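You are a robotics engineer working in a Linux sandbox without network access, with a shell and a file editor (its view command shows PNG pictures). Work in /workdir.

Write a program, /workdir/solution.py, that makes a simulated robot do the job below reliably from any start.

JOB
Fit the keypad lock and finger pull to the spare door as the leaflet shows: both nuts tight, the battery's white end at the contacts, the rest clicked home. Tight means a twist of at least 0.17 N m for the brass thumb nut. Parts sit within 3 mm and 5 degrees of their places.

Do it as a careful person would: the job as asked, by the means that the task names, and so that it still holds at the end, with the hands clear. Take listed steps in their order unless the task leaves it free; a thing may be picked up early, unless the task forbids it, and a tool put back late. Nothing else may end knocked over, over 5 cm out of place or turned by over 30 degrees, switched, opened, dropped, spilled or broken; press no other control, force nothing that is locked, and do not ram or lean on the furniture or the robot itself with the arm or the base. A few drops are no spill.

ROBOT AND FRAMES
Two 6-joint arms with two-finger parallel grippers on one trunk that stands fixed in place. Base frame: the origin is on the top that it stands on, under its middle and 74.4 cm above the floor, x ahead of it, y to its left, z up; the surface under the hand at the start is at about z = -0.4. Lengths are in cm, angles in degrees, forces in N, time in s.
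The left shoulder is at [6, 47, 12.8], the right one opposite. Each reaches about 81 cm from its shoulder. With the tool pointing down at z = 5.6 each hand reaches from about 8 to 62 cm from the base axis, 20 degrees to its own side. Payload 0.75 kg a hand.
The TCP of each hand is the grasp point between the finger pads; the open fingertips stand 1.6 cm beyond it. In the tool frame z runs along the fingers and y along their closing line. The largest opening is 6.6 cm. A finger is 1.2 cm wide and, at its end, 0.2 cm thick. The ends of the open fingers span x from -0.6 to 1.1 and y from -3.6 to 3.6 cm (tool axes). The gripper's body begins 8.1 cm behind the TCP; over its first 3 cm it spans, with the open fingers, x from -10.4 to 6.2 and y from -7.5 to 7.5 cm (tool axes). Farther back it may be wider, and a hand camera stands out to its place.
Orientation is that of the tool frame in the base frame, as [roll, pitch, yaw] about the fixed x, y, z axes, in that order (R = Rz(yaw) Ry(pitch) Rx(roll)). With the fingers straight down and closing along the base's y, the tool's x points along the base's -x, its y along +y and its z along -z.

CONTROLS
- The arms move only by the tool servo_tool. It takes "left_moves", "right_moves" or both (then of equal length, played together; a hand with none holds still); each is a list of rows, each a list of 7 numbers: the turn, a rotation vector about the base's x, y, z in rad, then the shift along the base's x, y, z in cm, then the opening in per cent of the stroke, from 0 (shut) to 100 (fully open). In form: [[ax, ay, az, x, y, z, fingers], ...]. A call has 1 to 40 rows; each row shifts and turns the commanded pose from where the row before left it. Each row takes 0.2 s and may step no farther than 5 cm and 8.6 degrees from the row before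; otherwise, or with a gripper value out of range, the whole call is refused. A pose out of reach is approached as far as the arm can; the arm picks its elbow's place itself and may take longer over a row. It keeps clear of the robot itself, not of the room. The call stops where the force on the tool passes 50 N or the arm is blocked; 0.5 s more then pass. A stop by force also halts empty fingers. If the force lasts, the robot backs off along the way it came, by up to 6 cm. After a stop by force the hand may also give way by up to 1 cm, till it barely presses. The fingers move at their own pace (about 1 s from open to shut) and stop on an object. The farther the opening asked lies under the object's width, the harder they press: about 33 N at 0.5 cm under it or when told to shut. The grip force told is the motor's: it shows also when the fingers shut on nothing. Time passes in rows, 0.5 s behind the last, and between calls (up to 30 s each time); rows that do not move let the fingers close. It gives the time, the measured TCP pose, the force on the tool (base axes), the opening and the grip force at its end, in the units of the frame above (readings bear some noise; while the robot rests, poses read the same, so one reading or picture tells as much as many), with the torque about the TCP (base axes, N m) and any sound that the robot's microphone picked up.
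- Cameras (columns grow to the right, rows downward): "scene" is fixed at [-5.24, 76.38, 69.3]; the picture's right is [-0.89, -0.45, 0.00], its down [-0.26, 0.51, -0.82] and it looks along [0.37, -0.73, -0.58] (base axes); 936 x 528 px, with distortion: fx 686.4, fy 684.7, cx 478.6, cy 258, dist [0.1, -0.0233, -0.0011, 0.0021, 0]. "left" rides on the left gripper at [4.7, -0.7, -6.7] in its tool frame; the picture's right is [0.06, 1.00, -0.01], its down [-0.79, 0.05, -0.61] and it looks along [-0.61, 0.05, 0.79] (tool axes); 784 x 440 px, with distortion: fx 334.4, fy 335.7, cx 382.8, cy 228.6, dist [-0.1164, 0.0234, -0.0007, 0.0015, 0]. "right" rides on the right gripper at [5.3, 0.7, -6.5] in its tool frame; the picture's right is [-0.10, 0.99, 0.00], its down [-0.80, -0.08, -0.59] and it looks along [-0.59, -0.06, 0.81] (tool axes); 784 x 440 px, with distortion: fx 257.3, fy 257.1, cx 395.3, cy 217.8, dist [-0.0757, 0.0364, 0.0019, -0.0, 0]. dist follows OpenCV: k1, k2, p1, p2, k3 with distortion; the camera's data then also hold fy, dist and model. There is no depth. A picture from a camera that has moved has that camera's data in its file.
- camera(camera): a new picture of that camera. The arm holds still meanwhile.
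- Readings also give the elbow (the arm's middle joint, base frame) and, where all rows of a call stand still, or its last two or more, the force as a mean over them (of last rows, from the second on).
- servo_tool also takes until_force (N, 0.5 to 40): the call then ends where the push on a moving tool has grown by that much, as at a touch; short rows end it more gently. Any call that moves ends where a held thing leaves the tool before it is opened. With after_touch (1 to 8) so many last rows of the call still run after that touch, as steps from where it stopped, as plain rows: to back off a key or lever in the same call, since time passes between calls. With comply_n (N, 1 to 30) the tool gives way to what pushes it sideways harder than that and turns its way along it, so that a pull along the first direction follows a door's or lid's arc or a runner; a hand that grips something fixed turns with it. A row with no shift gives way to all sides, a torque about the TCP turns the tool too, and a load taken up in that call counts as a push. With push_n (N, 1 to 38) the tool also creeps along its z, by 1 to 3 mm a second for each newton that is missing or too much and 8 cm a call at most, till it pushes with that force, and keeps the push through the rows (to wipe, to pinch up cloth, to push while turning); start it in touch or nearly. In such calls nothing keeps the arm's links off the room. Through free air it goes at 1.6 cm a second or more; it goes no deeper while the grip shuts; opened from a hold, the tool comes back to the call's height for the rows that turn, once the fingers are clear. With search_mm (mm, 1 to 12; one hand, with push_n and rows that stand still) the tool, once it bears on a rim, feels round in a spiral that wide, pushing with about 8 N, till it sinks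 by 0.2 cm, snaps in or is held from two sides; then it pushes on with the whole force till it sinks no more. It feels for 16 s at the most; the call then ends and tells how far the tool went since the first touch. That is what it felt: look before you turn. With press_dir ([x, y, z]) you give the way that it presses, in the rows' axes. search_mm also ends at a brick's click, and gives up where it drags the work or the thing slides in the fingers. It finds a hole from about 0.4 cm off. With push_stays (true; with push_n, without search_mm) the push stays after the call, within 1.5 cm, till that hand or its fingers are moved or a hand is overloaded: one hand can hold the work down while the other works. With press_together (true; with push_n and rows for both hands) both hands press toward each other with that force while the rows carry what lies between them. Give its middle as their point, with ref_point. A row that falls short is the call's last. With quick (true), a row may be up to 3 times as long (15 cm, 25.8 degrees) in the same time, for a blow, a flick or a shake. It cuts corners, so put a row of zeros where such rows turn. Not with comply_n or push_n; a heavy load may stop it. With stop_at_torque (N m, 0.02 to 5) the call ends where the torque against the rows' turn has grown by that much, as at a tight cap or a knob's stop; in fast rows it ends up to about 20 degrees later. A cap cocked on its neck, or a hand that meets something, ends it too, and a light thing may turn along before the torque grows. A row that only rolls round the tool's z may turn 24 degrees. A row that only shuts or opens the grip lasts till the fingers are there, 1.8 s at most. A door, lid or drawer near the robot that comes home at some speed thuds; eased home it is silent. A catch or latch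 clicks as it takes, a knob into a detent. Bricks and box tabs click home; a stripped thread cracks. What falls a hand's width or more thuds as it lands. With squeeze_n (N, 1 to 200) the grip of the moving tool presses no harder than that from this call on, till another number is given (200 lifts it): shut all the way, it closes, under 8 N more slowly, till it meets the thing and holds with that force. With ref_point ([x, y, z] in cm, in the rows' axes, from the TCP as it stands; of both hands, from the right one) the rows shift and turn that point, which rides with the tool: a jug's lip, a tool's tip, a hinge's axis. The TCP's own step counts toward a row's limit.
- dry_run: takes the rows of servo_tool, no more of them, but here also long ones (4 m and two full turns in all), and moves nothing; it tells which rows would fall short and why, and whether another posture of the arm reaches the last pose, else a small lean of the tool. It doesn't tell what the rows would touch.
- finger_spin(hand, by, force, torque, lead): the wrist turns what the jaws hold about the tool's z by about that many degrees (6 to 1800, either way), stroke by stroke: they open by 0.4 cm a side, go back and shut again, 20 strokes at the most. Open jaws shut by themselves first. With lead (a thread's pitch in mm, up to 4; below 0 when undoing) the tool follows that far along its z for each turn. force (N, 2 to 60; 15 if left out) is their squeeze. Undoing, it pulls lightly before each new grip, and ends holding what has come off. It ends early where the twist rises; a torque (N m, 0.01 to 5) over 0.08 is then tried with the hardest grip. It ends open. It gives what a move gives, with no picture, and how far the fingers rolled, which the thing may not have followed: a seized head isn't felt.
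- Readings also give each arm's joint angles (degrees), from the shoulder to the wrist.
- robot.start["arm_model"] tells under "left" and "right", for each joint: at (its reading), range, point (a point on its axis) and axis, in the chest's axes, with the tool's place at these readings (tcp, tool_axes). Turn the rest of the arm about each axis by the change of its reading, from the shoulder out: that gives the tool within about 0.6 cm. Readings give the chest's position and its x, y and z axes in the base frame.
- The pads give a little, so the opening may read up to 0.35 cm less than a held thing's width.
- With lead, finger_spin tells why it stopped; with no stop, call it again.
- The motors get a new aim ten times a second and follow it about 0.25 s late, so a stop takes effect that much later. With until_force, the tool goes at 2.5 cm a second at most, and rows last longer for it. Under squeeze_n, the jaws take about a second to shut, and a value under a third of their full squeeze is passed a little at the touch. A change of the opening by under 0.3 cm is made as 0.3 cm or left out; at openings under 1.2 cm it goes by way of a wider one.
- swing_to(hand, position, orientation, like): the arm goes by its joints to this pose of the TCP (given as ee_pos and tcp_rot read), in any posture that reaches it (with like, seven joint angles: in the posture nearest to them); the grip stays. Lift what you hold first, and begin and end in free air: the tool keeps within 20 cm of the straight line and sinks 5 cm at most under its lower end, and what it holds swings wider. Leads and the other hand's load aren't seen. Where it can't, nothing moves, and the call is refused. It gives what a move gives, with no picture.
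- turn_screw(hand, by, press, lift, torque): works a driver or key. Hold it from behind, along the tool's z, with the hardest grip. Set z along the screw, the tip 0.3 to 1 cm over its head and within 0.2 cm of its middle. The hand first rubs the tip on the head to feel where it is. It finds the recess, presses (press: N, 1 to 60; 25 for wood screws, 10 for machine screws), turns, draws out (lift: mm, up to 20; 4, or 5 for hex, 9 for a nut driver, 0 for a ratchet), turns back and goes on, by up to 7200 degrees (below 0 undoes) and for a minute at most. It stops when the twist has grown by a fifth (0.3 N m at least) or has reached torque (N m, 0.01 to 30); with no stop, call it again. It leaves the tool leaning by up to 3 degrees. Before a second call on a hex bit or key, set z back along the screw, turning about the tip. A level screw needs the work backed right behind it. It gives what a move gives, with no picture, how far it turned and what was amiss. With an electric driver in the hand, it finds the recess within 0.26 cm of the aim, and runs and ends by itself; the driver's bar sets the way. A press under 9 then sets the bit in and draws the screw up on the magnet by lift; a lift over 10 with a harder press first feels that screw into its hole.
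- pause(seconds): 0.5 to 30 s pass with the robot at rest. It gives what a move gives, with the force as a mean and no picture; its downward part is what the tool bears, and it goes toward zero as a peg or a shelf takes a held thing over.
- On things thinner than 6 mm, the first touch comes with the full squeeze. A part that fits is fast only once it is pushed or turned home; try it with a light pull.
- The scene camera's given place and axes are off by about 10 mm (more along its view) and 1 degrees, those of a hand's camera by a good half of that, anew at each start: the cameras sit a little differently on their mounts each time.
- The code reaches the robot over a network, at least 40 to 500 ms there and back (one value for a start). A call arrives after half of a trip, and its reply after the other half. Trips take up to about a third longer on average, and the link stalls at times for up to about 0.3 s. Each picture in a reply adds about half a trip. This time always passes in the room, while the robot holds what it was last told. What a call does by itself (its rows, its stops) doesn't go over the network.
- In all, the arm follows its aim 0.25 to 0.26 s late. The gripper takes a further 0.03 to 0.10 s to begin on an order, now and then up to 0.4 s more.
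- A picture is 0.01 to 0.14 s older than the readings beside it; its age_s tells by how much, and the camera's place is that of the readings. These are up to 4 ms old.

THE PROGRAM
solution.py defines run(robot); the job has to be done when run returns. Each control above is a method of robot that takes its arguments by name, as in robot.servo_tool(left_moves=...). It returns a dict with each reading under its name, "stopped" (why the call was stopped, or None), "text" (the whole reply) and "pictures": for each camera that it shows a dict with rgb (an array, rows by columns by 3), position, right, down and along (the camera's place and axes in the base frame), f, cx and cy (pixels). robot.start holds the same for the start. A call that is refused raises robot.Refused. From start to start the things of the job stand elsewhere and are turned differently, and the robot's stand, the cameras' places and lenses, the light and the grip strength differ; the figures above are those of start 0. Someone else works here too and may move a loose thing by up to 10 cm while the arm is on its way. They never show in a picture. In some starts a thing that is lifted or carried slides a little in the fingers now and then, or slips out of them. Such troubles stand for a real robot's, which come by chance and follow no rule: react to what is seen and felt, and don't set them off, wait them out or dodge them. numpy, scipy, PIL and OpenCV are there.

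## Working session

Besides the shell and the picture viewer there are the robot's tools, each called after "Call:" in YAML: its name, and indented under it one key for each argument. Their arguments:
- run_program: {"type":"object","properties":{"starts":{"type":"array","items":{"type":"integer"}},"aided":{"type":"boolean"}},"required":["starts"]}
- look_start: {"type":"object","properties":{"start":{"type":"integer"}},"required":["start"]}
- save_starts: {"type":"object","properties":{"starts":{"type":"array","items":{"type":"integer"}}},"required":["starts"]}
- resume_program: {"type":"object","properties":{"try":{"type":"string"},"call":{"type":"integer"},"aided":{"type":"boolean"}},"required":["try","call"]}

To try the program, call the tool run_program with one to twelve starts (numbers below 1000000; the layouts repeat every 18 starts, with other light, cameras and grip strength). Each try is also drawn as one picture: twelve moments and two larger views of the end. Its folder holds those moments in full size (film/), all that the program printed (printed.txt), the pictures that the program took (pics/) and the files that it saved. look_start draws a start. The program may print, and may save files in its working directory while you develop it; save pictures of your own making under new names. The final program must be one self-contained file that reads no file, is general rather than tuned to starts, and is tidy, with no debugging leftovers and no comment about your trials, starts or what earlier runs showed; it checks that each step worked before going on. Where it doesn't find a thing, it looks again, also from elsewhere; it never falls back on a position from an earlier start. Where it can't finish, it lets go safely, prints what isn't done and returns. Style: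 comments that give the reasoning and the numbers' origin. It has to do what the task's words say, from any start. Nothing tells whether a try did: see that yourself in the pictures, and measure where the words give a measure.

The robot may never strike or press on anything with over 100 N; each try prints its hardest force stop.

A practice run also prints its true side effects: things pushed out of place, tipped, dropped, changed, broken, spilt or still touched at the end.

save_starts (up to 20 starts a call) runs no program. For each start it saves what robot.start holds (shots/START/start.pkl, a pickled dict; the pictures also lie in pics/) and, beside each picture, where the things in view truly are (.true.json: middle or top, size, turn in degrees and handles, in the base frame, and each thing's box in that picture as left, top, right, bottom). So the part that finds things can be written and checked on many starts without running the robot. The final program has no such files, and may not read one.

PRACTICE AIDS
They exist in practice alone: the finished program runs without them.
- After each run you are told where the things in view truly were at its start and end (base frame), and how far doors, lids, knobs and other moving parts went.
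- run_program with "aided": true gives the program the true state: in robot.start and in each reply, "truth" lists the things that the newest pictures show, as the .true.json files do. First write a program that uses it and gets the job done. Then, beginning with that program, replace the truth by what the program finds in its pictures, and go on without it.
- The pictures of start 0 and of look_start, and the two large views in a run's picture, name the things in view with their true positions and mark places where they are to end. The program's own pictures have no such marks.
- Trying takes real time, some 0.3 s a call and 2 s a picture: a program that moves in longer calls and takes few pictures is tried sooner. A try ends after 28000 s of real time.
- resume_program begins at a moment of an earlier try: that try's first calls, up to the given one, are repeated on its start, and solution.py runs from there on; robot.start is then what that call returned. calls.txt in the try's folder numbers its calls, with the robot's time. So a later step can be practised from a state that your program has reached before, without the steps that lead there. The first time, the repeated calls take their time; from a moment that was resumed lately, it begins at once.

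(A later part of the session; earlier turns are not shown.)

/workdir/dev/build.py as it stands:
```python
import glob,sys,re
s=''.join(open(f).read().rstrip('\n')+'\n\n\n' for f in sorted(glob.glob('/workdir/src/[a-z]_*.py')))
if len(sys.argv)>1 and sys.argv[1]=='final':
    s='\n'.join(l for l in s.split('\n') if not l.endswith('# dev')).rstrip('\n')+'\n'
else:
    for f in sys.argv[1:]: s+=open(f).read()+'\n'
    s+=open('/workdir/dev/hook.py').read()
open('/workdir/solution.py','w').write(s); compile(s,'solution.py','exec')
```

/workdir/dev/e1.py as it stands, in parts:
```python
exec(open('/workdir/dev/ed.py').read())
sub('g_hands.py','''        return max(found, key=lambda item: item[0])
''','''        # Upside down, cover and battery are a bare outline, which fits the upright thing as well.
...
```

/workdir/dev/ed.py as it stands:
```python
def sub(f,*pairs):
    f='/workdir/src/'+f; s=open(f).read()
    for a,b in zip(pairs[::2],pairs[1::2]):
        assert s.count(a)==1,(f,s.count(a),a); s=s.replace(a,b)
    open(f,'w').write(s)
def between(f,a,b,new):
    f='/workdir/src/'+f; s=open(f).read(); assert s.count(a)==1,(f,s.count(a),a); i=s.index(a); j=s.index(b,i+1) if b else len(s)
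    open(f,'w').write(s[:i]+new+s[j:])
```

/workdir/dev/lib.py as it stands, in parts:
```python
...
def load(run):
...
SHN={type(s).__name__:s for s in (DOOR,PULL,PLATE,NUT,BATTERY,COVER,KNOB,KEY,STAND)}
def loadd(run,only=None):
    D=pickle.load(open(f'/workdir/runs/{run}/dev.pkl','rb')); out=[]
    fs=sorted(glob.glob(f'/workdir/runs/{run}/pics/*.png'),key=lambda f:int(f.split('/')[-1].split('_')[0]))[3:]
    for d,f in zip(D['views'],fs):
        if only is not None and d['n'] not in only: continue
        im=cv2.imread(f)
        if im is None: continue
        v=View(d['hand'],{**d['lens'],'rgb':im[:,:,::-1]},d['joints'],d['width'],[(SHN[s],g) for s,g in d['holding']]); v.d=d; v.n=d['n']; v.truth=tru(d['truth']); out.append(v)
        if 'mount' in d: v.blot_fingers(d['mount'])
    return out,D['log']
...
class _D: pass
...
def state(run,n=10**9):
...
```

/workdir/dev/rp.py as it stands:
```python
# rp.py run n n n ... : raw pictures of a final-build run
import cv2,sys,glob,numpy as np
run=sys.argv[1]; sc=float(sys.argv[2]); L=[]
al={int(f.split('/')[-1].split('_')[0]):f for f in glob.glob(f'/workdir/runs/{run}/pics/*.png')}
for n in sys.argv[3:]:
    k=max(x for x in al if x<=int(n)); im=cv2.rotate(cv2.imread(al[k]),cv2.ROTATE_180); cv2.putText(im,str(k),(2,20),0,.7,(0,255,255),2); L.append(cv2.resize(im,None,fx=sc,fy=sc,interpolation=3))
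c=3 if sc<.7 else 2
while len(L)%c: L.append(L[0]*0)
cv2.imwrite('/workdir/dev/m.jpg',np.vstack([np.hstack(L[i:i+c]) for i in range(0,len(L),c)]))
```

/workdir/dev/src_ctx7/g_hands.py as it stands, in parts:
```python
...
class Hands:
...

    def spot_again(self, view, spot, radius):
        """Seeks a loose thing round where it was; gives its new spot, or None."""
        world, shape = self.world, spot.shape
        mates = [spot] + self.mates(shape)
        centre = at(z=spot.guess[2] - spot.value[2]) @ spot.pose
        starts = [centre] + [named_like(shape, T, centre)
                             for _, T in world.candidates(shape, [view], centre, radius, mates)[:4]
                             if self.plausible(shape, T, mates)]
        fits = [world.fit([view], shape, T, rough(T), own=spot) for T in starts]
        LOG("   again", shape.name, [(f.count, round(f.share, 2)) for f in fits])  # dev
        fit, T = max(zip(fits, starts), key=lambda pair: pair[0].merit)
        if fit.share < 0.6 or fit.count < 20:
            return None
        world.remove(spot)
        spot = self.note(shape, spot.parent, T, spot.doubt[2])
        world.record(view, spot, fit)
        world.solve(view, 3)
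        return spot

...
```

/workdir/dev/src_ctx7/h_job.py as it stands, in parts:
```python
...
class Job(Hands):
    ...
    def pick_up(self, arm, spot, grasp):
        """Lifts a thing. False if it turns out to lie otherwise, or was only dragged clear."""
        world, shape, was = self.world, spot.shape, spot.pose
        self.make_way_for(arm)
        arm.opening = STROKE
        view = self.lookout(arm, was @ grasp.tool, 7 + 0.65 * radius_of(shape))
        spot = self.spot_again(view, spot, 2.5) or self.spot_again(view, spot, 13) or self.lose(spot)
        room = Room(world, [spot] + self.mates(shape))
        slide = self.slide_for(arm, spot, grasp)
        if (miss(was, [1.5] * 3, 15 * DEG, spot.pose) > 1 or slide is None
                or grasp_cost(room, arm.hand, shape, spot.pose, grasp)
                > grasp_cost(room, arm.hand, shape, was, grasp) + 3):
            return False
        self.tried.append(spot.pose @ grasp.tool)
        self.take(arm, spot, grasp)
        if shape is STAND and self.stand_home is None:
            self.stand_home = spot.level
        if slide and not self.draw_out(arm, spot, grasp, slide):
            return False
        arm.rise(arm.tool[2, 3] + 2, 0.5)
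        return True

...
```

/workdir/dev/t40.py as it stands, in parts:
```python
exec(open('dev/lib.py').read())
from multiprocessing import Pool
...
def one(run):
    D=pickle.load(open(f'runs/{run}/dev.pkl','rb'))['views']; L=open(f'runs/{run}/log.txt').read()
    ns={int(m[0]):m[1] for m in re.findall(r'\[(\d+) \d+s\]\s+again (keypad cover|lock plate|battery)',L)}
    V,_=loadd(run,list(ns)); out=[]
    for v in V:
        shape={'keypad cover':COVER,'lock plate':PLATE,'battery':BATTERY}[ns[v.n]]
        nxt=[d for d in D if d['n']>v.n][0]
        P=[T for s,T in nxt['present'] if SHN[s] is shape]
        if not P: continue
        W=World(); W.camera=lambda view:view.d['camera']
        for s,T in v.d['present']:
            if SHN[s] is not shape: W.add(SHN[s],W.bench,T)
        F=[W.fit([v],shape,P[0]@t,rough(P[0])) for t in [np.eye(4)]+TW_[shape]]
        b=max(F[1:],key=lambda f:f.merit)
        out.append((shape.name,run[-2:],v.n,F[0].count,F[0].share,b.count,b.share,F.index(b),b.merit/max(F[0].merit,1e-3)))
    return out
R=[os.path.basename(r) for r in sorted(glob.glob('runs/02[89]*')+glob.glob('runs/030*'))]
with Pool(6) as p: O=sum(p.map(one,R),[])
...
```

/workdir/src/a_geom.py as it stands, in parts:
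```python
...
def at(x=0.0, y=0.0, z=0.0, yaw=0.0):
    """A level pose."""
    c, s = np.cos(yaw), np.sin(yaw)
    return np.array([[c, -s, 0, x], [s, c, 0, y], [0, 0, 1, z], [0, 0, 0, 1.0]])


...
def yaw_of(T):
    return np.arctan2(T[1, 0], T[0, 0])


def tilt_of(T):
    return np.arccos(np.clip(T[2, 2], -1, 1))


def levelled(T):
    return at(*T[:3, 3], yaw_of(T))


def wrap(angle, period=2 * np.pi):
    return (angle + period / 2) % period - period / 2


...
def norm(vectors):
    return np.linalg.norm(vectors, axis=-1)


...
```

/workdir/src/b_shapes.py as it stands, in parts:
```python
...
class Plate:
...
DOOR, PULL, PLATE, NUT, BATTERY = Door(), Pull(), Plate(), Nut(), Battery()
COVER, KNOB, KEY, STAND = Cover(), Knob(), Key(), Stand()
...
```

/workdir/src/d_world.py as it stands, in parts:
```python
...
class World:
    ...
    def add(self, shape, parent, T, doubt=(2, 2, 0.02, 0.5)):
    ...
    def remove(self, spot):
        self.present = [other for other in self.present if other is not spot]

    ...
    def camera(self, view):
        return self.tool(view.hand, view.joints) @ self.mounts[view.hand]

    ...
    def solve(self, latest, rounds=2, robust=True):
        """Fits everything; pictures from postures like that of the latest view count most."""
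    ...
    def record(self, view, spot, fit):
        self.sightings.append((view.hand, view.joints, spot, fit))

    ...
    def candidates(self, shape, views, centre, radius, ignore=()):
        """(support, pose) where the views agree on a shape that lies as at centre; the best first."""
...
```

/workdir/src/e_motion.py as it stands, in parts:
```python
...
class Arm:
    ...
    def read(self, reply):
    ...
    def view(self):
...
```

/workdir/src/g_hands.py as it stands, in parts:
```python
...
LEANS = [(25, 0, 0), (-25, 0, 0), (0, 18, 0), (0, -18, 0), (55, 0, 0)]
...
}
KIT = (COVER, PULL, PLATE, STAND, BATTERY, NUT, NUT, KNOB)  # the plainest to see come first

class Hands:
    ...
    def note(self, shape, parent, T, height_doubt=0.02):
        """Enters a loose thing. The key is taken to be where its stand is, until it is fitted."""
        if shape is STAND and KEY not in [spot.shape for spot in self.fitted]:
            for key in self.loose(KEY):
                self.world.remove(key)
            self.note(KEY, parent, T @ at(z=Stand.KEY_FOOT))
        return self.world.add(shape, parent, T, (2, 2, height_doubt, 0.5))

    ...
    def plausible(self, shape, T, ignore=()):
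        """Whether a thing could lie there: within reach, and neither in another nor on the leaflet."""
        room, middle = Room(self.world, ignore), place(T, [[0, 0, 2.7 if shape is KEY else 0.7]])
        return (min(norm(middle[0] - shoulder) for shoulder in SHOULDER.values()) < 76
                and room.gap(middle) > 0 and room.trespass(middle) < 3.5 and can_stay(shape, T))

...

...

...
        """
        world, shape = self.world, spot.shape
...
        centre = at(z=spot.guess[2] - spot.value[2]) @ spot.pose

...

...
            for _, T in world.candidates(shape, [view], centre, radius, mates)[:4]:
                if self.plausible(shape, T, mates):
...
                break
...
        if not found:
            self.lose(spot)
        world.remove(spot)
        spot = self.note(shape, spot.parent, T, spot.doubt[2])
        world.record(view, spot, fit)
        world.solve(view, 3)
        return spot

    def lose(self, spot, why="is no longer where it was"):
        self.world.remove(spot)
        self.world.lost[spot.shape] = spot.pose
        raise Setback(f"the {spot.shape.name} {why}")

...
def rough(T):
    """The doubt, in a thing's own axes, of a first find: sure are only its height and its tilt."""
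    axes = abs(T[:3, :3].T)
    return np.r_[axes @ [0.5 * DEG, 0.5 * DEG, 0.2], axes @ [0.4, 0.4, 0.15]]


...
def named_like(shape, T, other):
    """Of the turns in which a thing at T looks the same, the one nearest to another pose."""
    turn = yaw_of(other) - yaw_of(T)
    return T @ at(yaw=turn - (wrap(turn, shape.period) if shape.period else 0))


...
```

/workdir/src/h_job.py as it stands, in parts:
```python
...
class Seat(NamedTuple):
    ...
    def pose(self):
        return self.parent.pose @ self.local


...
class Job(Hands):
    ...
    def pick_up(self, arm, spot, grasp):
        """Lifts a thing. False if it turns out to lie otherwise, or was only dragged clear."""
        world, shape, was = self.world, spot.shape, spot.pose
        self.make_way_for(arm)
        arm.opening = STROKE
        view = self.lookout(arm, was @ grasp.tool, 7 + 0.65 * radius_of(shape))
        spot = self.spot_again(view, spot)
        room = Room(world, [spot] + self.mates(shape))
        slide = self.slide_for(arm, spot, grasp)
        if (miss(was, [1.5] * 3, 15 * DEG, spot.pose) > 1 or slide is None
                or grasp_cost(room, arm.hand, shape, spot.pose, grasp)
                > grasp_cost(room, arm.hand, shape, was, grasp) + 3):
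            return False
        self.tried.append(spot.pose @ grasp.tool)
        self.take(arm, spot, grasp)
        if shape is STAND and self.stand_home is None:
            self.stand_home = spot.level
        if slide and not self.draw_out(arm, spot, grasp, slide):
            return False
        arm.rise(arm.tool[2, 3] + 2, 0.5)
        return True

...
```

```bash
cd /workdir && cat > /tmp/e.py <<'EOF'
exec(open('/workdir/dev/ed.py').read())
between('g_hands.py','    def spot_again(self, view, spot, radius):','    def lose(self','''    def spot_again(self, view, spot):
        """Seeks a loose thing where it was and, unless it is plainly there, farther round.

        Gives its new spot. A pose that is far from the old one has to fit clearly better.
        """
        world, shape = self.world, spot.shape
        mates, finds = [spot] + self.mates(shape), []
        centre = at(z=spot.guess[2] - spot.value[2]) @ spot.pose

        def consider(T, start, weight):
            fit = world.fit([view], shape, start, rough(T), own=spot)
            finds.append((fit.share >= 0.6 and fit.count >= 20, weight * fit.merit, fit, T))
            finds.sort(key=lambda find: find[:2])

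        consider(centre, centre, 1)
        for radius, weight in ((2.5, 1), (13, 0.7)):
            for _, T in world.candidates(shape, [view], centre, radius, mates)[:4]:
                if self.plausible(shape, T, mates):
                    T = named_like(shape, T, centre)
                    consider(T, T, weight)
            found, _, fit, T = finds[-1]
            if found and fit.share > 0.88:
                break
        for twin in LOOKALIKES.get(shape, ()):
            consider(T @ twin, world.camera(view) @ fit.pose @ twin, 0.7)
        found, _, fit, T = finds[-1]
        LOG("   again", shape.name, [(f.count, round(f.share, 2)) for _, _, f, _ in finds[::-1][:4]])  # dev
        if not found:
            self.lose(spot)
        world.remove(spot)
        spot = self.note(shape, spot.parent, T, spot.doubt[2])
        world.record(view, spot, fit)
        world.solve(view, 3)
        return spot

''')
sub('g_hands.py','''KIT = (COVER,''','''# Poses, in a thing's own frame, that show up to 0.85 of the same edges: end for end about the cover's
# keys, the plate's frame or the battery's green, and off by a row of keys.
LOOKALIKES = {
    COVER: [at(8.2 * flip + 1.867 * rows, yaw=np.pi * flip)
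            for flip in (0, 1) for rows in (-1, 0, 1) if flip or rows] + [at(yaw=np.pi)],
    PLATE: [at(2 * x, yaw=np.pi) for x in (0, Plate.FRAME_X)],
    BATTERY: [at(2 * x, yaw=np.pi) for x in (-0.175, -0.75)],
}
KIT = (COVER,''')
sub('h_job.py','self.spot_again(view, spot, 2.5) or self.spot_again(view, spot, 13) or self.lose(spot)','self.spot_again(view, spot)')
EOF
python /tmp/e.py && cat > dev/t41.py <<'EOF'
exec(open('dev/lib.py').read())
from multiprocessing import Pool
NAMES={s.name:s for s in SHN.values()}
def LOG(*a): _D.last=a
def replay(run,v,shape,T0=None):
    J=state(run,v.n); W=J.world; W.camera=lambda view:view.d['camera']; W.solve=lambda *a,**k:None
    got=[]; W.record=lambda view,spot,fit:got.append(fit)
    sp=min([s for s in W.present if s.shape is shape],key=lambda s:norm(s.pose[:3,3]-v.d['camera'][:3,3]))
    if T0 is not None: W.remove(sp); sp=W.add(shape,sp.parent,T0)
    try: J.spot_again(v,sp)
    except Setback: return None
    return v.d['camera']@got[0].pose
def one(run):
    D=pickle.load(open(f'runs/{run}/dev.pkl','rb'))['views']; L=open(f'runs/{run}/log.txt').read()
    ns={int(m[0]):m[1] for m in re.findall(r'\[(\d+) \d+s\]\s+again ([a-z ]+) \[',L)}
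    V,_=loadd(run,list(ns)); out=[]; k=[0,0,0]
    for v in V:
        shape=NAMES[ns[v.n]]; nxt=[d for d in D if d['n']>v.n][0]
        P=[T for s,T in nxt['present'] if SHN[s] is shape and norm(T[:2,3]-v.d['camera'][:2,3])<25]
        T=replay(run,v,shape); k[0]+=1
        def same(A,B): return norm((A-B)[:2,3])<.6 and abs(wrap(yaw_of(A)-yaw_of(B),shape.period or 1e-3))<.2
        if (T is None)!=(not P) or T is not None and not any(same(T,p) for p in P):
            out.append(f'{run} {v.n} {shape.name} new {None if T is None else T[:3,3]} old {[p[:3,3] for p in P]} truth {[t[:3,3] for t in v.truth.get(shape.name.split()[-1],[])]} {_D.last[2]}')
        if T is not None and shape in LOOKALIKES and tilt_of(T)<.1:
            tw=LOOKALIKES[shape][3 if shape is COVER else 1]; U=replay(run,v,shape,levelled(T)@tw); k[1]+=1; k[2]+=U is not None and same(U,T)
    return out,k
R=[os.path.basename(r) for r in sorted(glob.glob('runs/030*')+glob.glob('runs/029*'))]
with Pool(os.cpu_count()) as p: O=p.map(one,R,1)
for o,k in O:
    for x in o: print(x[:260])
print(np.sum([k for o,k in O],0))
EOF
nproc; timeout 570 python dev/t41.py
```

```text
2
029_start37 1032 knob new [ 49.21 -13.82   4.94] old [array([ 45.65, -11.31,   4.44])] truth [array([28. ,  2.4,  3. ])] [(29, 0.81), (30, 0.83), (30, 0.83), (26, 0.76)]
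029_start37 1037 knob new [ 48.58 -14.55   4.37] old [array([ 46.93, -15.21,   4.43])] truth [array([28. ,  2.4,  3. ])] [(28, 0.78), (25, 0.69), (26, 0.72), (22, 0.61)]
029_start37 1043 knob new [ 44.68 -13.02   4.37] old [array([ 46.73, -12.8 ,   4.36])] truth [array([28. ,  2.4,  3. ])] [(40, 0.69), (27, 0.77), (36, 0.62), (26, 0.76)]
029_start37 1053 knob new [ 44.5  -12.3    4.22] old [array([ 44.12, -11.42,   4.32])] truth [array([28. ,  2.4,  3. ])] [(26, 0.72), (24, 0.67), (23, 0.64), (22, 0.65)]
029_start37 1058 knob new [ 46.83 -12.26   3.9 ] old [array([ 46.09, -12.81,   4.41])] truth [array([28. ,  2.4,  3. ])] [(40, 0.69), (25, 0.69), (25, 0.69), (25, 0.69)]
029_start37 1063 knob new [ 46.95 -12.06   3.31] old [array([ 42.82, -14.73,   4.58])] truth [array([28. ,  2.4,  3. ])] [(40, 0.69), (39, 0.67), (28, 0.78), (27, 0.75)]
029_start37 1068 knob new [ 46.82 -14.58   4.68] old [array([ 46.76, -12.6 ,   4.45])] truth [array([28. ,  2.4,  3. ])] [(29, 0.81), (29, 0.81), (40, 0.69), (25, 0.69)]
029_start37 1076 knob new [ 43.92 -11.92   5.04] old [array([ 44.29, -11.62,   4.37])] truth [array([28. ,  2.4,  3. ])] [(29, 0.81), (25, 0.69), (27, 0.75), (23, 0.64)]
029_start37 1081 knob new [ 44.57 -12.78   3.78] old [array([ 44.56, -12.72,   4.41])] truth [array([28. ,  2.4,  3. ])] [(41, 0.71), (37, 0.64), (38, 0.66), (24, 0.67)]
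029_start37 1096 knob new [ 43.89 -12.05   4.36] old [array([ 47.71, -11.68,   4.41])] truth [array([28. ,  2.4,  3. ])] [(41, 0.71), (28, 0.78), (42, 0.72), (27, 0.75)]
029_start37 1101 knob new [ 44.12 -12.14   4.62] old [array([ 44.65, -11.4 ,   4.45])] truth [array([28. ,  2.4,  3. ])] [(27, 0.75), (29, 0.81), (23, 0.64), (25, 0.69)]
029_start37 1107 knob new [ 47.44 -12.07   4.99] old [array([ 45.99, -12.91,   4.37])] truth [array([28. ,  2.4,  3. ])] [(27, 0.79), (26, 0.76), (27, 0.75), (23, 0.64)]
029_start37 1113 knob new [ 44.66 -11.25   2.89] old [array([ 44.9 , -12.67,   4.43])] truth [array([28. ,  2.4,  3. ])] [(29, 0.81), (29, 0.81), (37, 0.64), (26, 0.72)]
029_start37 1118 knob new [ 43.86 -12.11   4.25] old [array([ 47.66, -11.69,   4.4 ])] truth [array([28. ,  2.4,  3. ])] [(44, 0.76), (40, 0.69), (28, 0.78), (25, 0.69)]
029_start37 1123 knob new [ 46.92 -12.99   4.73] old [array([ 46.01, -13.28,   4.44])] truth [array([28. ,  2.4,  3. ])] [(36, 0.62), (24, 0.67), (23, 0.64), (22, 0.61)]
029_start37 1143 knob new [ 47.03 -12.65   4.86] old [array([ 47.17, -11.92,   4.42])] truth [array([28. ,  2.4,  3. ])] [(28, 0.78), (28, 0.78), (38, 0.66), (28, 0.78)]
029_start37 1148 knob new [ 46.51 -12.28   4.21] old [array([ 46.46, -11.49,   4.49])] truth [array([28. ,  2.4,  3. ])] [(26, 0.72), (25, 0.69), (22, 0.61), (24, 0.67)]
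029_start37 1153 knob new [ 46.51 -12.38   3.61] old [array([ 45.02, -12.8 ,   4.43])] truth [array([28. ,  2.4,  3. ])] [(44, 0.76), (43, 0.74), (24, 0.67), (25, 0.74)]
029_start37 1164 knob new [ 44.15 -12.74   4.79] old [array([ 43.92, -11.72,   4.4 ])] truth [array([28. ,  2.4,  3. ])] [(27, 0.75), (40, 0.66), (23, 0.64), (22, 0.61)]
029_start37 1169 knob new [ 44.62 -12.72   3.76] old [array([ 44.76, -12.89,   4.42])] truth [array([28. ,  2.4,  3. ])] [(42, 0.72), (43, 0.74), (29, 0.81), (36, 0.62)]
029_start37 1184 knob new [ 46.61 -12.22   4.52] old [array([ 45.08, -14.3 ,   4.45])] truth [array([28. ,  2.4,  3. ])] [(32, 0.89), (40, 0.69), (24, 0.67), (33, 0.57)]
029_start37 1189 knob new [ 44.72 -12.89   4.26] old [array([ 46.31, -12.85,   4.34])] truth [array([28. ,  2.4,  3. ])] [(36, 0.62), (25, 0.69), (26, 0.72), (22, 0.61)]
029_start37 1194 knob new [ 44.69 -12.61   3.74] old [array([ 45.02, -13.05,   4.43])] truth [array([28. ,  2.4,  3. ])] [(41, 0.71), (40, 0.69), (27, 0.75), (29, 0.81)]
029_start37 1209 knob new [ 44.94 -12.3    3.97] old [array([ 43.89, -12.06,   4.42])] truth [array([28. ,  2.4,  3. ])] [(31, 0.86), (30, 0.83), (28, 0.78), (35, 0.6)]
029_start37 1214 knob new [ 44.1  -12.51   4.9 ] old [array([ 44.17, -11.77,   4.34])] truth [array([28. ,  2.4,  3. ])] [(29, 0.81), (28, 0.82), (38, 0.6), (35, 0.6)]
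029_start37 1219 knob new [ 47.01 -11.81   2.83] old [array([ 46.49, -12.53,   4.38])] truth [array([28. ,  2.4,  3. ])] [(39, 0.67), (28, 0.78), (36, 0.62), (24, 0.71)]
029_start37 1224 knob new [ 44.13 -14.2    4.56] old [array([ 45.35, -11.17,   4.56])] truth [array([28. ,  2.4,  3. ])] [(28, 0.82), (41, 0.71), (27, 0.79), (26, 0.72)]
029_start37 1229 knob new [ 45.49 -10.91   4.8 ] old [array([ 43.76, -13.71,   4.58])] truth [array([28. ,  2.4,  3. ])] [(39, 0.67), (25, 0.69), (26, 0.72), (39, 0.62)]
029_start37 1234 knob new [ 51.97 -18.61   4.64] old [array([ 43.27, -13.83,   4.36])] truth [array([28. ,  2.4,  3. ])] [(31, 0.94), (31, 0.89), (41, 0.66), (35, 0.61)]
029_start43 1131 knob new [58.49 26.65  2.25] old [array([58.31, 26.88,  2.22])] truth [array([23.6, -2. ,  3.5])] [(26, 0.72), (23, 0.64), (21, 0.58), (18, 0.5)]
029_start43 1154 knob new [56.97 15.22  2.34] old [array([59.08, 23.44,  2.32])] truth [array([23.6, -2. ,  3.5])] [(28, 0.82), (33, 0.54), (32, 0.52), (21, 0.58)]
029_start43 1160 knob new [57.85 21.73  2.61] old [array([57.64, 24.99,  2.15])] truth [array([23.6, -2. ,  3.5])] [(24, 0.67), (19, 0.66), (29, 0.48), (24, 0.39)]
029_start43 1165 knob new [57.92 24.89  1.42] old [array([58.76, 23.34,  2.23])] truth [array([23.6, -2. ,  3.5])] [(26, 0.72), (32, 0.52), (18, 0.5), (19, 0.53)]
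029_start43 1170 knob new [57.62 26.22  2.32] old [array([61.76, 22.75,  2.22])] truth [array([23.6, -2. ,  3.5])] [(28, 0.78), (24, 0.67), (22, 0.61), (18, 0.5)]
029_start43 1175 knob new None old [array([58.83, 29.08,  2.21])] truth [array([23.6, -2. ,  3.5])] [(19, 0.53), (21, 0.34)]
029_start43 1180 knob new [58.61 27.11  2.59] old [array([58.75, 30.68,  2.2 ])] truth [array([23.6, -2. ,  3.5])] [(23, 0.68), (21, 0.58), (21, 0.58), (15, 0.42)]
029_start43 1185 knob new [58.67 27.04  2.47] old [array([58.78, 30.7 ,  2.21])] truth [array([23.6, -2. ,  3.5])] [(26, 0.72), (27, 0.75), (22, 0.61), (22, 0.61)]
029_start43 1211 knob new [58.27 30.38  2.57] old [] truth [array([23.6, -2. ,  3.5])] [(25, 0.69), (25, 0.69), (21, 0.62), (20, 0.59)]
029_start43 1514 knob new None old [array([63.3 , 35.54,  1.67])] truth [array([23.6, -2. ,  3.5])] [(31, 0.51)]
029_start43 1519 knob new None old [array([63.03, 33.7 ,  1.74])] truth [array([23.6, -2. ,  3.5])] [(32, 0.52)]
029_start43 1524 knob new None old [array([63.25, 34.93,  1.67])] truth [array([23.6, -2. ,  3.5])] [(24, 0.39)]
029_start43 1529 knob new [63.71 34.55  1.51] old [] truth [array([23.6, -2. ,  3.5])] [(38, 0.62)]
029_start46 1262 keypad cover new [31.01 30.71  2.01] old [array([31.01, 30.71,  2.01])] truth [array([30.5, 30.7, -0.7])] [(111, 0.87), (111, 0.87), (111, 0.87), (108, 0.84)]
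029_start46 1310 keypad cover new [27.96 -5.43  5.87] old [array([27.96, -5.43,  5.88])] truth [array([27.8, -5.4,  3.1])] [(126, 0.98), (126, 0.98), (112, 0.98), (86, 0.75)]
030_start57 109 finger pull new [ 36.26 -23.31  -1.05] old [] truth [array([ 36.1, -23.2,  -0.8])] [(143, 0.96), (143, 0.95), (40, 0.25), (36, 0.23)]
030_start57 129 finger pull new [ 36.25 -23.33  -1.02] old [] truth [array([ 36.1, -23.2,  -0.8])] [(143, 0.96), (143, 0.94), (40, 0.25), (37, 0.19)]
030_start57 149 finger pull new [ 36.27 -23.32  -1.03] old [] truth [array([ 36.1, -23.2,  -0.8])] [(143, 0.96), (143, 0.94), (25, 0.2), (21, 0.19)]
030_start57 170 finger pull new [ 36.26 -23.3   -1.03] old [] truth [array([ 36.1, -23.2,  -0.8])] [(143, 0.96), (143, 0.95), (36, 0.23), (32, 0.2)]
030_start57 190 finger pull new [ 36.24 -23.34  -1.01] old [] truth [array([ 36.1, -23.2,  -0.8])] [(142, 0.95), (142, 0.93), (33, 0.25), (34, 0.23)]
030_start57 211 finger pull new [ 36.26 -23.32  -1.01] old [] truth [array([ 36.1, -23.2,  -0.8])] [(143, 0.96), (143, 0.94), (37, 0.23), (35, 0.18)]
030_start61 754 keypad cover new [32.39 37.3   2.74] old [array([32.39, 37.3 ,  2.74])] truth [array([31.7, 37.5,  0. ])] [(114, 0.89), (114, 0.89), (102, 0.8), (71, 0.83)]
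030_start63 832 knob new [32.22 -6.6   3.6 ] old [] truth [] [(38, 0.66), (29, 0.5), (28, 0.48), (32, 0.52)]
030_start63 858 knob new [31.11 -9.31  6.38] old [array([31.19, -9.35,  6.29])] truth [] [(46, 0.77), (46, 0.75), (46, 0.77)]
[326  71  71]
```

```bash
cd /workdir && python dev/build.py
```

```text
(no output)
```

Call:
run_program:
  starts: [78,79,80,81,84,85,86,87,89]
  aided: true

```text
start 78: the program ran to its end; ended at 2157 s after 1366 calls; force stops 0; side effects: none; picture: runs/032_start78/film.png
truly, at the start (base frame, cm): lock plate middle [35.5, 7.6, 1.5], turned 130.0 degrees; blue finger pull middle [35.5, -50.4, 0.3], turned -7.0 degrees; brass thumb nut middle [4.6, -18.4, 0.0], turned 93.0 degrees; brass thumb nut middle [15.5, -29.5, 0.0], turned 38.0 degrees; green block battery middle [55.1, 12.1, 0.2], turned 16.0 degrees; keypad cover middle [40.5, 27.6, 0.9], turned 26.0 degrees; silver lock knob middle [20.0, -45.3, 0.6], turned -48.0 degrees; red master key middle [28.8, -40.3, 2.0], turned 90.0 degrees; key stand middle [28.8, -40.3, 0.2], turned -90.0 degrees; keypad lock leaflet middle [67.8, -2.3, 12.8], turned -100.0 degrees
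truly, at the end (base frame, cm): lock plate middle [37.0, 0.7, 5.3], turned -99.0 degrees; blue finger pull middle [35.9, -6.7, 2.6], turned 82.0 degrees; keypad cover middle [37.0, 0.7, 5.0], turned -99.0 degrees; silver lock knob middle [33.7, 1.2, 7.8], turned 81.0 degrees; red master key middle [33.7, 1.2, 9.9], turned 81.0 degrees; key stand middle [28.1, -40.5, 0.2], turned -90.0 degrees
Trying again: the thumb nut cannot be got from where it lies.
Trying again: the thumb nut cannot be got from where it lies.
Trying again: the thumb nut cannot be got from where it lies.
The lock and the pull are fitted.

start 79: the program ran to its end; ended at 1603 s after 913 calls; force stops 0; side effects: none; picture: runs/032_start79/film.png
truly, at the start (base frame, cm): lock plate middle [38.8, 14.2, 2.2], turned 41.0 degrees; blue finger pull middle [33.0, -32.0, 1.0], turned -144.0 degrees; brass thumb nut middle [4.6, -19.3, 0.7], turned -79.0 degrees; brass thumb nut middle [14.9, -33.7, 0.7], turned 77.0 degrees; green block battery middle [25.8, -41.9, 0.9], turned -27.0 degrees; keypad cover middle [33.3, 36.1, 1.6], turned -39.0 degrees; silver lock knob middle [46.3, 30.9, 1.3], turned 122.0 degrees; red master key middle [41.8, -43.0, 2.7], turned 92.0 degrees; keypad lock leaflet middle [65.1, 17.3, 13.2], turned -90.0 degrees; key stand middle [41.8, -43.0, 0.9], turned -88.0 degrees
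truly, at the end (base frame, cm): lock plate middle [35.9, 3.1, 6.0], turned -92.0 degrees; blue finger pull middle [35.5, -4.4, 3.3], turned -92.0 degrees; keypad cover middle [35.9, 3.1, 5.7], turned -92.0 degrees; silver lock knob middle [32.5, 3.2, 8.5], turned 88.0 degrees; red master key middle [32.5, 3.2, 10.6], turned 88.0 degrees; key stand middle [41.2, -42.9, 0.9], turned -88.0 degrees
Trying again: the right arm cannot reach [43.  2.  8.].
Trying again: the right arm cannot reach [43.  2.  8.].
The lock and the pull are fitted.

start 80: the program ran to its end; ended at 2251 s after 1158 calls; force stops 0; side effects: none; picture: runs/032_start80/film.png
truly, at the start (base frame, cm): lock plate middle [39.3, 25.1, 2.2], turned -101.0 degrees; blue finger pull middle [32.2, -25.1, 1.0], turned -91.0 degrees; brass thumb nut middle [2.2, -17.8, 0.7], turned 104.0 degrees; green block battery middle [11.7, -15.0, 0.8], turned 0.0 degrees; keypad cover middle [19.8, 30.3, 1.5], turned -35.0 degrees; silver lock knob middle [51.0, 33.7, 1.2], turned 10.0 degrees; red master key middle [32.6, -40.6, 2.6], turned 91.0 degrees; key stand middle [32.6, -40.6, 0.9], turned -94.0 degrees; keypad lock leaflet middle [70.4, 13.5, 13.6], turned -97.0 degrees
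truly, at the end (base frame, cm): lock plate middle [37.7, 8.7, 6.0], turned -97.0 degrees; blue finger pull middle [36.8, 1.4, 3.3], turned 83.0 degrees; keypad cover middle [37.7, 8.7, 5.6], turned -97.0 degrees; silver lock knob middle [34.4, 9.2, 8.4], turned -97.0 degrees; red master key middle [34.4, 9.2, 10.5], turned 83.0 degrees; key stand middle [32.7, -40.5, 0.9], turned -94.0 degrees
Trying again: the lock plate has slipped.
Trying again: the lock plate has slipped.
Trying again: the lock plate has slipped.
The lock and the pull are fitted.

start 81: the program ran to its end; ended at 1565 s after 907 calls; force stops 0; side effects: none; picture: runs/032_start81/film.png
truly, at the start (base frame, cm): lock plate middle [36.9, 7.3, 2.2], turned 155.0 degrees; blue finger pull middle [40.6, -43.1, 1.0], turned 153.0 degrees; brass thumb nut middle [58.1, 14.5, 0.7], turned -59.0 degrees; brass thumb nut middle [9.2, -26.3, 0.7], turned 114.0 degrees; green block battery middle [29.3, -29.1, 0.9], turned -30.0 degrees; keypad cover middle [27.9, 27.4, 1.5], turned -103.0 degrees; silver lock knob middle [19.2, -46.7, 1.2], turned 23.0 degrees; red master key middle [29.1, -40.3, 2.6], turned 121.0 degrees; key stand middle [29.1, -40.3, 0.9], turned -61.0 degrees
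truly, at the end (base frame, cm): lock plate middle [39.1, 2.5, 6.0], turned -98.0 degrees; blue finger pull middle [37.9, -4.9, 3.3], turned 82.0 degrees; keypad cover middle [39.1, 2.5, 5.6], turned -98.0 degrees; silver lock knob middle [35.7, 3.0, 8.5], turned 82.0 degrees; red master key middle [35.7, 3.0, 10.6], turned -98.0 degrees; key stand middle [28.5, -40.6, 0.9], turned -61.0 degrees
The lock and the pull are fitted.

start 84: the program ran to its end; ended at 502 s after 292 calls; force stops 0; side effects: none; picture: runs/032_start84/film.png
truly, at the start (base frame, cm): lock plate middle [33.6, 28.5, 1.4], turned 11.0 degrees; blue finger pull middle [51.1, -24.3, 0.2], turned 56.0 degrees; brass thumb nut middle [9.7, -13.9, -0.1], turned 50.0 degrees; brass thumb nut middle [35.7, -26.8, -0.1], turned 147.0 degrees; green block battery middle [33.9, -16.7, 0.1], turned -23.0 degrees; keypad cover middle [40.5, 51.6, 0.7], turned -62.0 degrees; silver lock knob middle [45.8, 32.6, 0.4], turned 163.0 degrees; red master key middle [23.4, -32.1, 1.8], turned 132.0 degrees; key stand middle [23.4, -32.1, 0.1], turned -48.0 degrees; keypad lock leaflet middle [65.5, 16.6, 13.4], turned -87.0 degrees
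truly, at the end (base frame, cm): lock plate middle [33.6, 28.5, 1.4], turned 11.0 degrees; blue finger pull middle [51.1, -24.3, 0.2], turned 56.0 degrees; brass thumb nut middle [9.7, -13.9, -0.1], turned 50.0 degrees; brass thumb nut middle [35.7, -26.8, -0.1], turned 147.0 degrees; green block battery middle [33.9, -16.7, 0.1], turned -23.0 degrees; keypad cover middle [40.5, 51.6, 0.7], turned -62.0 degrees; silver lock knob middle [45.8, 32.6, 0.4], turned 163.0 degrees; red master key middle [23.4, -32.1, 1.8], turned 132.0 degrees; key stand middle [23.4, -32.1, 0.1], turned -48.0 degrees
Trying again: the door was not found.
Trying again: the left camera does not show its fingers.
Trying again: the left camera does not show its fingers.
Trying again: the left camera does not show its fingers.
Trying again: the left camera does not show its fingers.
Trying again: the left camera does not show its fingers.
Trying again: the left camera does not show its fingers.
Trying again: the left camera does not show its fingers.
Stopping: the left camera does not show its fingers.
Not done: finger pull, lock plate, near nut, far nut, battery, keypad cover, knob, key, key stand back in its place.

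start 85: the program ran to its end; ended at 1876 s after 1030 calls; force stops 0; side effects: none; picture: runs/032_start85/film.png
truly, at the start (base frame, cm): lock plate middle [35.0, 24.1, 1.6], turned 22.0 degrees; blue finger pull middle [40.4, -38.3, 0.4], turned 22.0 degrees; brass thumb nut middle [20.2, -19.4, 0.1], turned 154.0 degrees; brass thumb nut middle [35.5, -31.2, 0.1], turned 25.0 degrees; green block battery middle [36.2, -22.7, 0.2], turned 166.0 degrees; keypad cover middle [43.2, 44.0, 0.9], turned -147.0 degrees; silver lock knob middle [53.6, 23.1, 0.6], turned -125.0 degrees; red master key middle [26.8, -40.6, 2.0], turned 72.0 degrees; key stand middle [26.8, -40.6, 0.3], turned -108.0 degrees; keypad lock leaflet middle [72.2, 10.0, 13.3], turned -99.0 degrees
truly, at the end (base frame, cm): lock plate middle [41.3, 10.4, 5.4], turned -97.0 degrees; blue finger pull middle [40.2, 3.0, 2.7], turned -97.0 degrees; keypad cover middle [41.3, 10.4, 5.0], turned -97.0 degrees; silver lock knob middle [37.9, 10.8, 7.8], turned -97.0 degrees; red master key middle [37.9, 10.8, 9.9], turned 83.0 degrees; key stand middle [26.7, -40.4, 0.3], turned -108.0 degrees
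The lock and the pull are fitted.

start 86: the program ran to its end; ended at 1692 s after 1011 calls; force stops 0; side effects: none; picture: runs/032_start86/film.png
truly, at the start (base frame, cm): lock plate middle [37.9, 25.7, 2.1], turned 152.0 degrees; blue finger pull middle [37.7, -27.4, 0.9], turned -32.0 degrees; brass thumb nut middle [29.7, -38.5, 0.6], turned -154.0 degrees; brass thumb nut middle [16.1, -27.0, 0.6], turned 180.0 degrees; green block battery middle [26.6, -26.9, 0.8], turned -171.0 degrees; keypad cover middle [17.0, 33.3, 1.5], turned 95.0 degrees; silver lock knob middle [47.5, 25.4, 1.2], turned -78.0 degrees; red master key middle [42.8, -40.7, 2.6], turned 46.0 degrees; key stand middle [42.8, -40.7, 0.8], turned -134.0 degrees; keypad lock leaflet middle [69.3, 18.9, 13.7], turned -91.0 degrees
truly, at the end (base frame, cm): lock plate middle [37.8, 14.1, 5.9], turned -92.0 degrees; blue finger pull middle [37.5, 6.6, 3.2], turned 88.0 degrees; keypad cover middle [37.8, 14.1, 5.6], turned -93.0 degrees; silver lock knob middle [34.4, 14.2, 8.4], turned -93.0 degrees; red master key middle [34.4, 14.2, 10.5], turned 88.0 degrees; key stand middle [42.8, -40.8, 0.8], turned -134.0 degrees
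The lock and the pull are fitted.

start 87: the program ran to its end; ended at 2175 s after 1144 calls; force stops 0; side effects: none; picture: runs/032_start87/film.png
truly, at the start (base frame, cm): lock plate middle [45.9, 44.1, 1.5], turned 177.0 degrees; blue finger pull middle [35.6, -27.7, 0.3], turned 76.0 degrees; brass thumb nut middle [13.7, -16.3, 0.0], turned 178.0 degrees; brass thumb nut middle [48.4, 27.4, 0.0], turned 25.0 degrees; green block battery middle [33.7, -36.6, 0.2], turned -154.0 degrees; keypad cover middle [36.8, 17.3, 0.9], turned -90.0 degrees; silver lock knob middle [38.5, -40.3, 0.6], turned 146.0 degrees; red master key middle [44.2, -44.2, 2.0], turned 120.0 degrees; key stand middle [44.2, -44.2, 0.2], turned -60.0 degrees; keypad lock leaflet middle [67.3, 9.9, 12.7], turned -89.0 degrees
truly, at the end (base frame, cm): lock plate middle [38.0, 7.8, 5.3], turned -91.0 degrees; blue finger pull middle [37.9, 0.2, 2.6], turned 89.0 degrees; keypad cover middle [38.0, 7.8, 5.0], turned -91.0 degrees; silver lock knob middle [34.6, 7.9, 7.8], turned -92.0 degrees; red master key middle [34.6, 7.9, 9.9], turned 88.0 degrees; key stand middle [44.4, -44.3, 0.2], turned -60.0 degrees
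Trying again: the thumb nut is not under the hand.
Trying again: the keypad cover is not under the hand.
Trying again: the fingers did not get round the keypad cover.
Trying again: the fingers did not get round the keypad cover.
Trying again: the fingers did not get round the keypad cover.
The lock and the pull are fitted.

start 89: the program ran to its end; ended at 1857 s after 1015 calls; force stops 0; side effects: none; picture: runs/032_start89/film.png
truly, at the start (base frame, cm): lock plate middle [20.5, 22.0, 2.2], turned -84.0 degrees; blue finger pull middle [49.2, -24.0, 1.0], turned 83.0 degrees; brass thumb nut middle [28.1, -29.1, 0.7], turned 39.0 degrees; brass thumb nut middle [21.4, -27.1, 0.7], turned -126.0 degrees; green block battery middle [33.3, 18.7, 0.9], turned -1.0 degrees; keypad cover middle [15.8, 35.2, 1.5], turned -63.0 degrees; silver lock knob middle [32.8, -25.0, 1.2], turned 148.0 degrees; red master key middle [41.8, -42.1, 2.6], turned 110.0 degrees; key stand middle [41.8, -42.1, 0.9], turned -70.0 degrees; keypad lock leaflet middle [59.5, 28.0, 13.0], turned -75.0 degrees
truly, at the end (base frame, cm): lock plate middle [31.1, 9.4, 6.0], turned -76.0 degrees; blue finger pull middle [32.9, 2.2, 3.3], turned 104.0 degrees; keypad cover middle [31.1, 9.4, 5.6], turned -76.0 degrees; silver lock knob middle [27.8, 8.6, 8.5], turned 104.0 degrees; red master key middle [27.8, 8.6, 10.6], turned 104.0 degrees; key stand middle [41.9, -42.1, 0.9], turned -70.0 degrees; keypad lock leaflet middle [59.5, 28.0, 13.0], turned -75.0 degrees
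The lock and the pull are fitted.
```

```bash
cd /workdir; head -c 900 runs/032_start84/log.txt; python dev/rp.py 032_start84 0.6 $(ls runs/032_start84/pics | grep png | cut -d_ -f1 | sort -n | awk '$1>0' | head -12)
```

```text
[63 110s]   !! the door was not found
[95 168s]   !! the left camera does not show its fingers
[127 222s]   !! the left camera does not show its fingers
[159 276s]   !! the left camera does not show its fingers
[191 331s]   !! the left camera does not show its fingers
[223 385s]   !! the left camera does not show its fingers
[255 439s]   !! the left camera does not show its fingers
[287 494s]   !! the left camera does not show its fingers
[289 496s]   !!!! stop the left camera does not show its fingers
[292 502s] cpu 12.54
```

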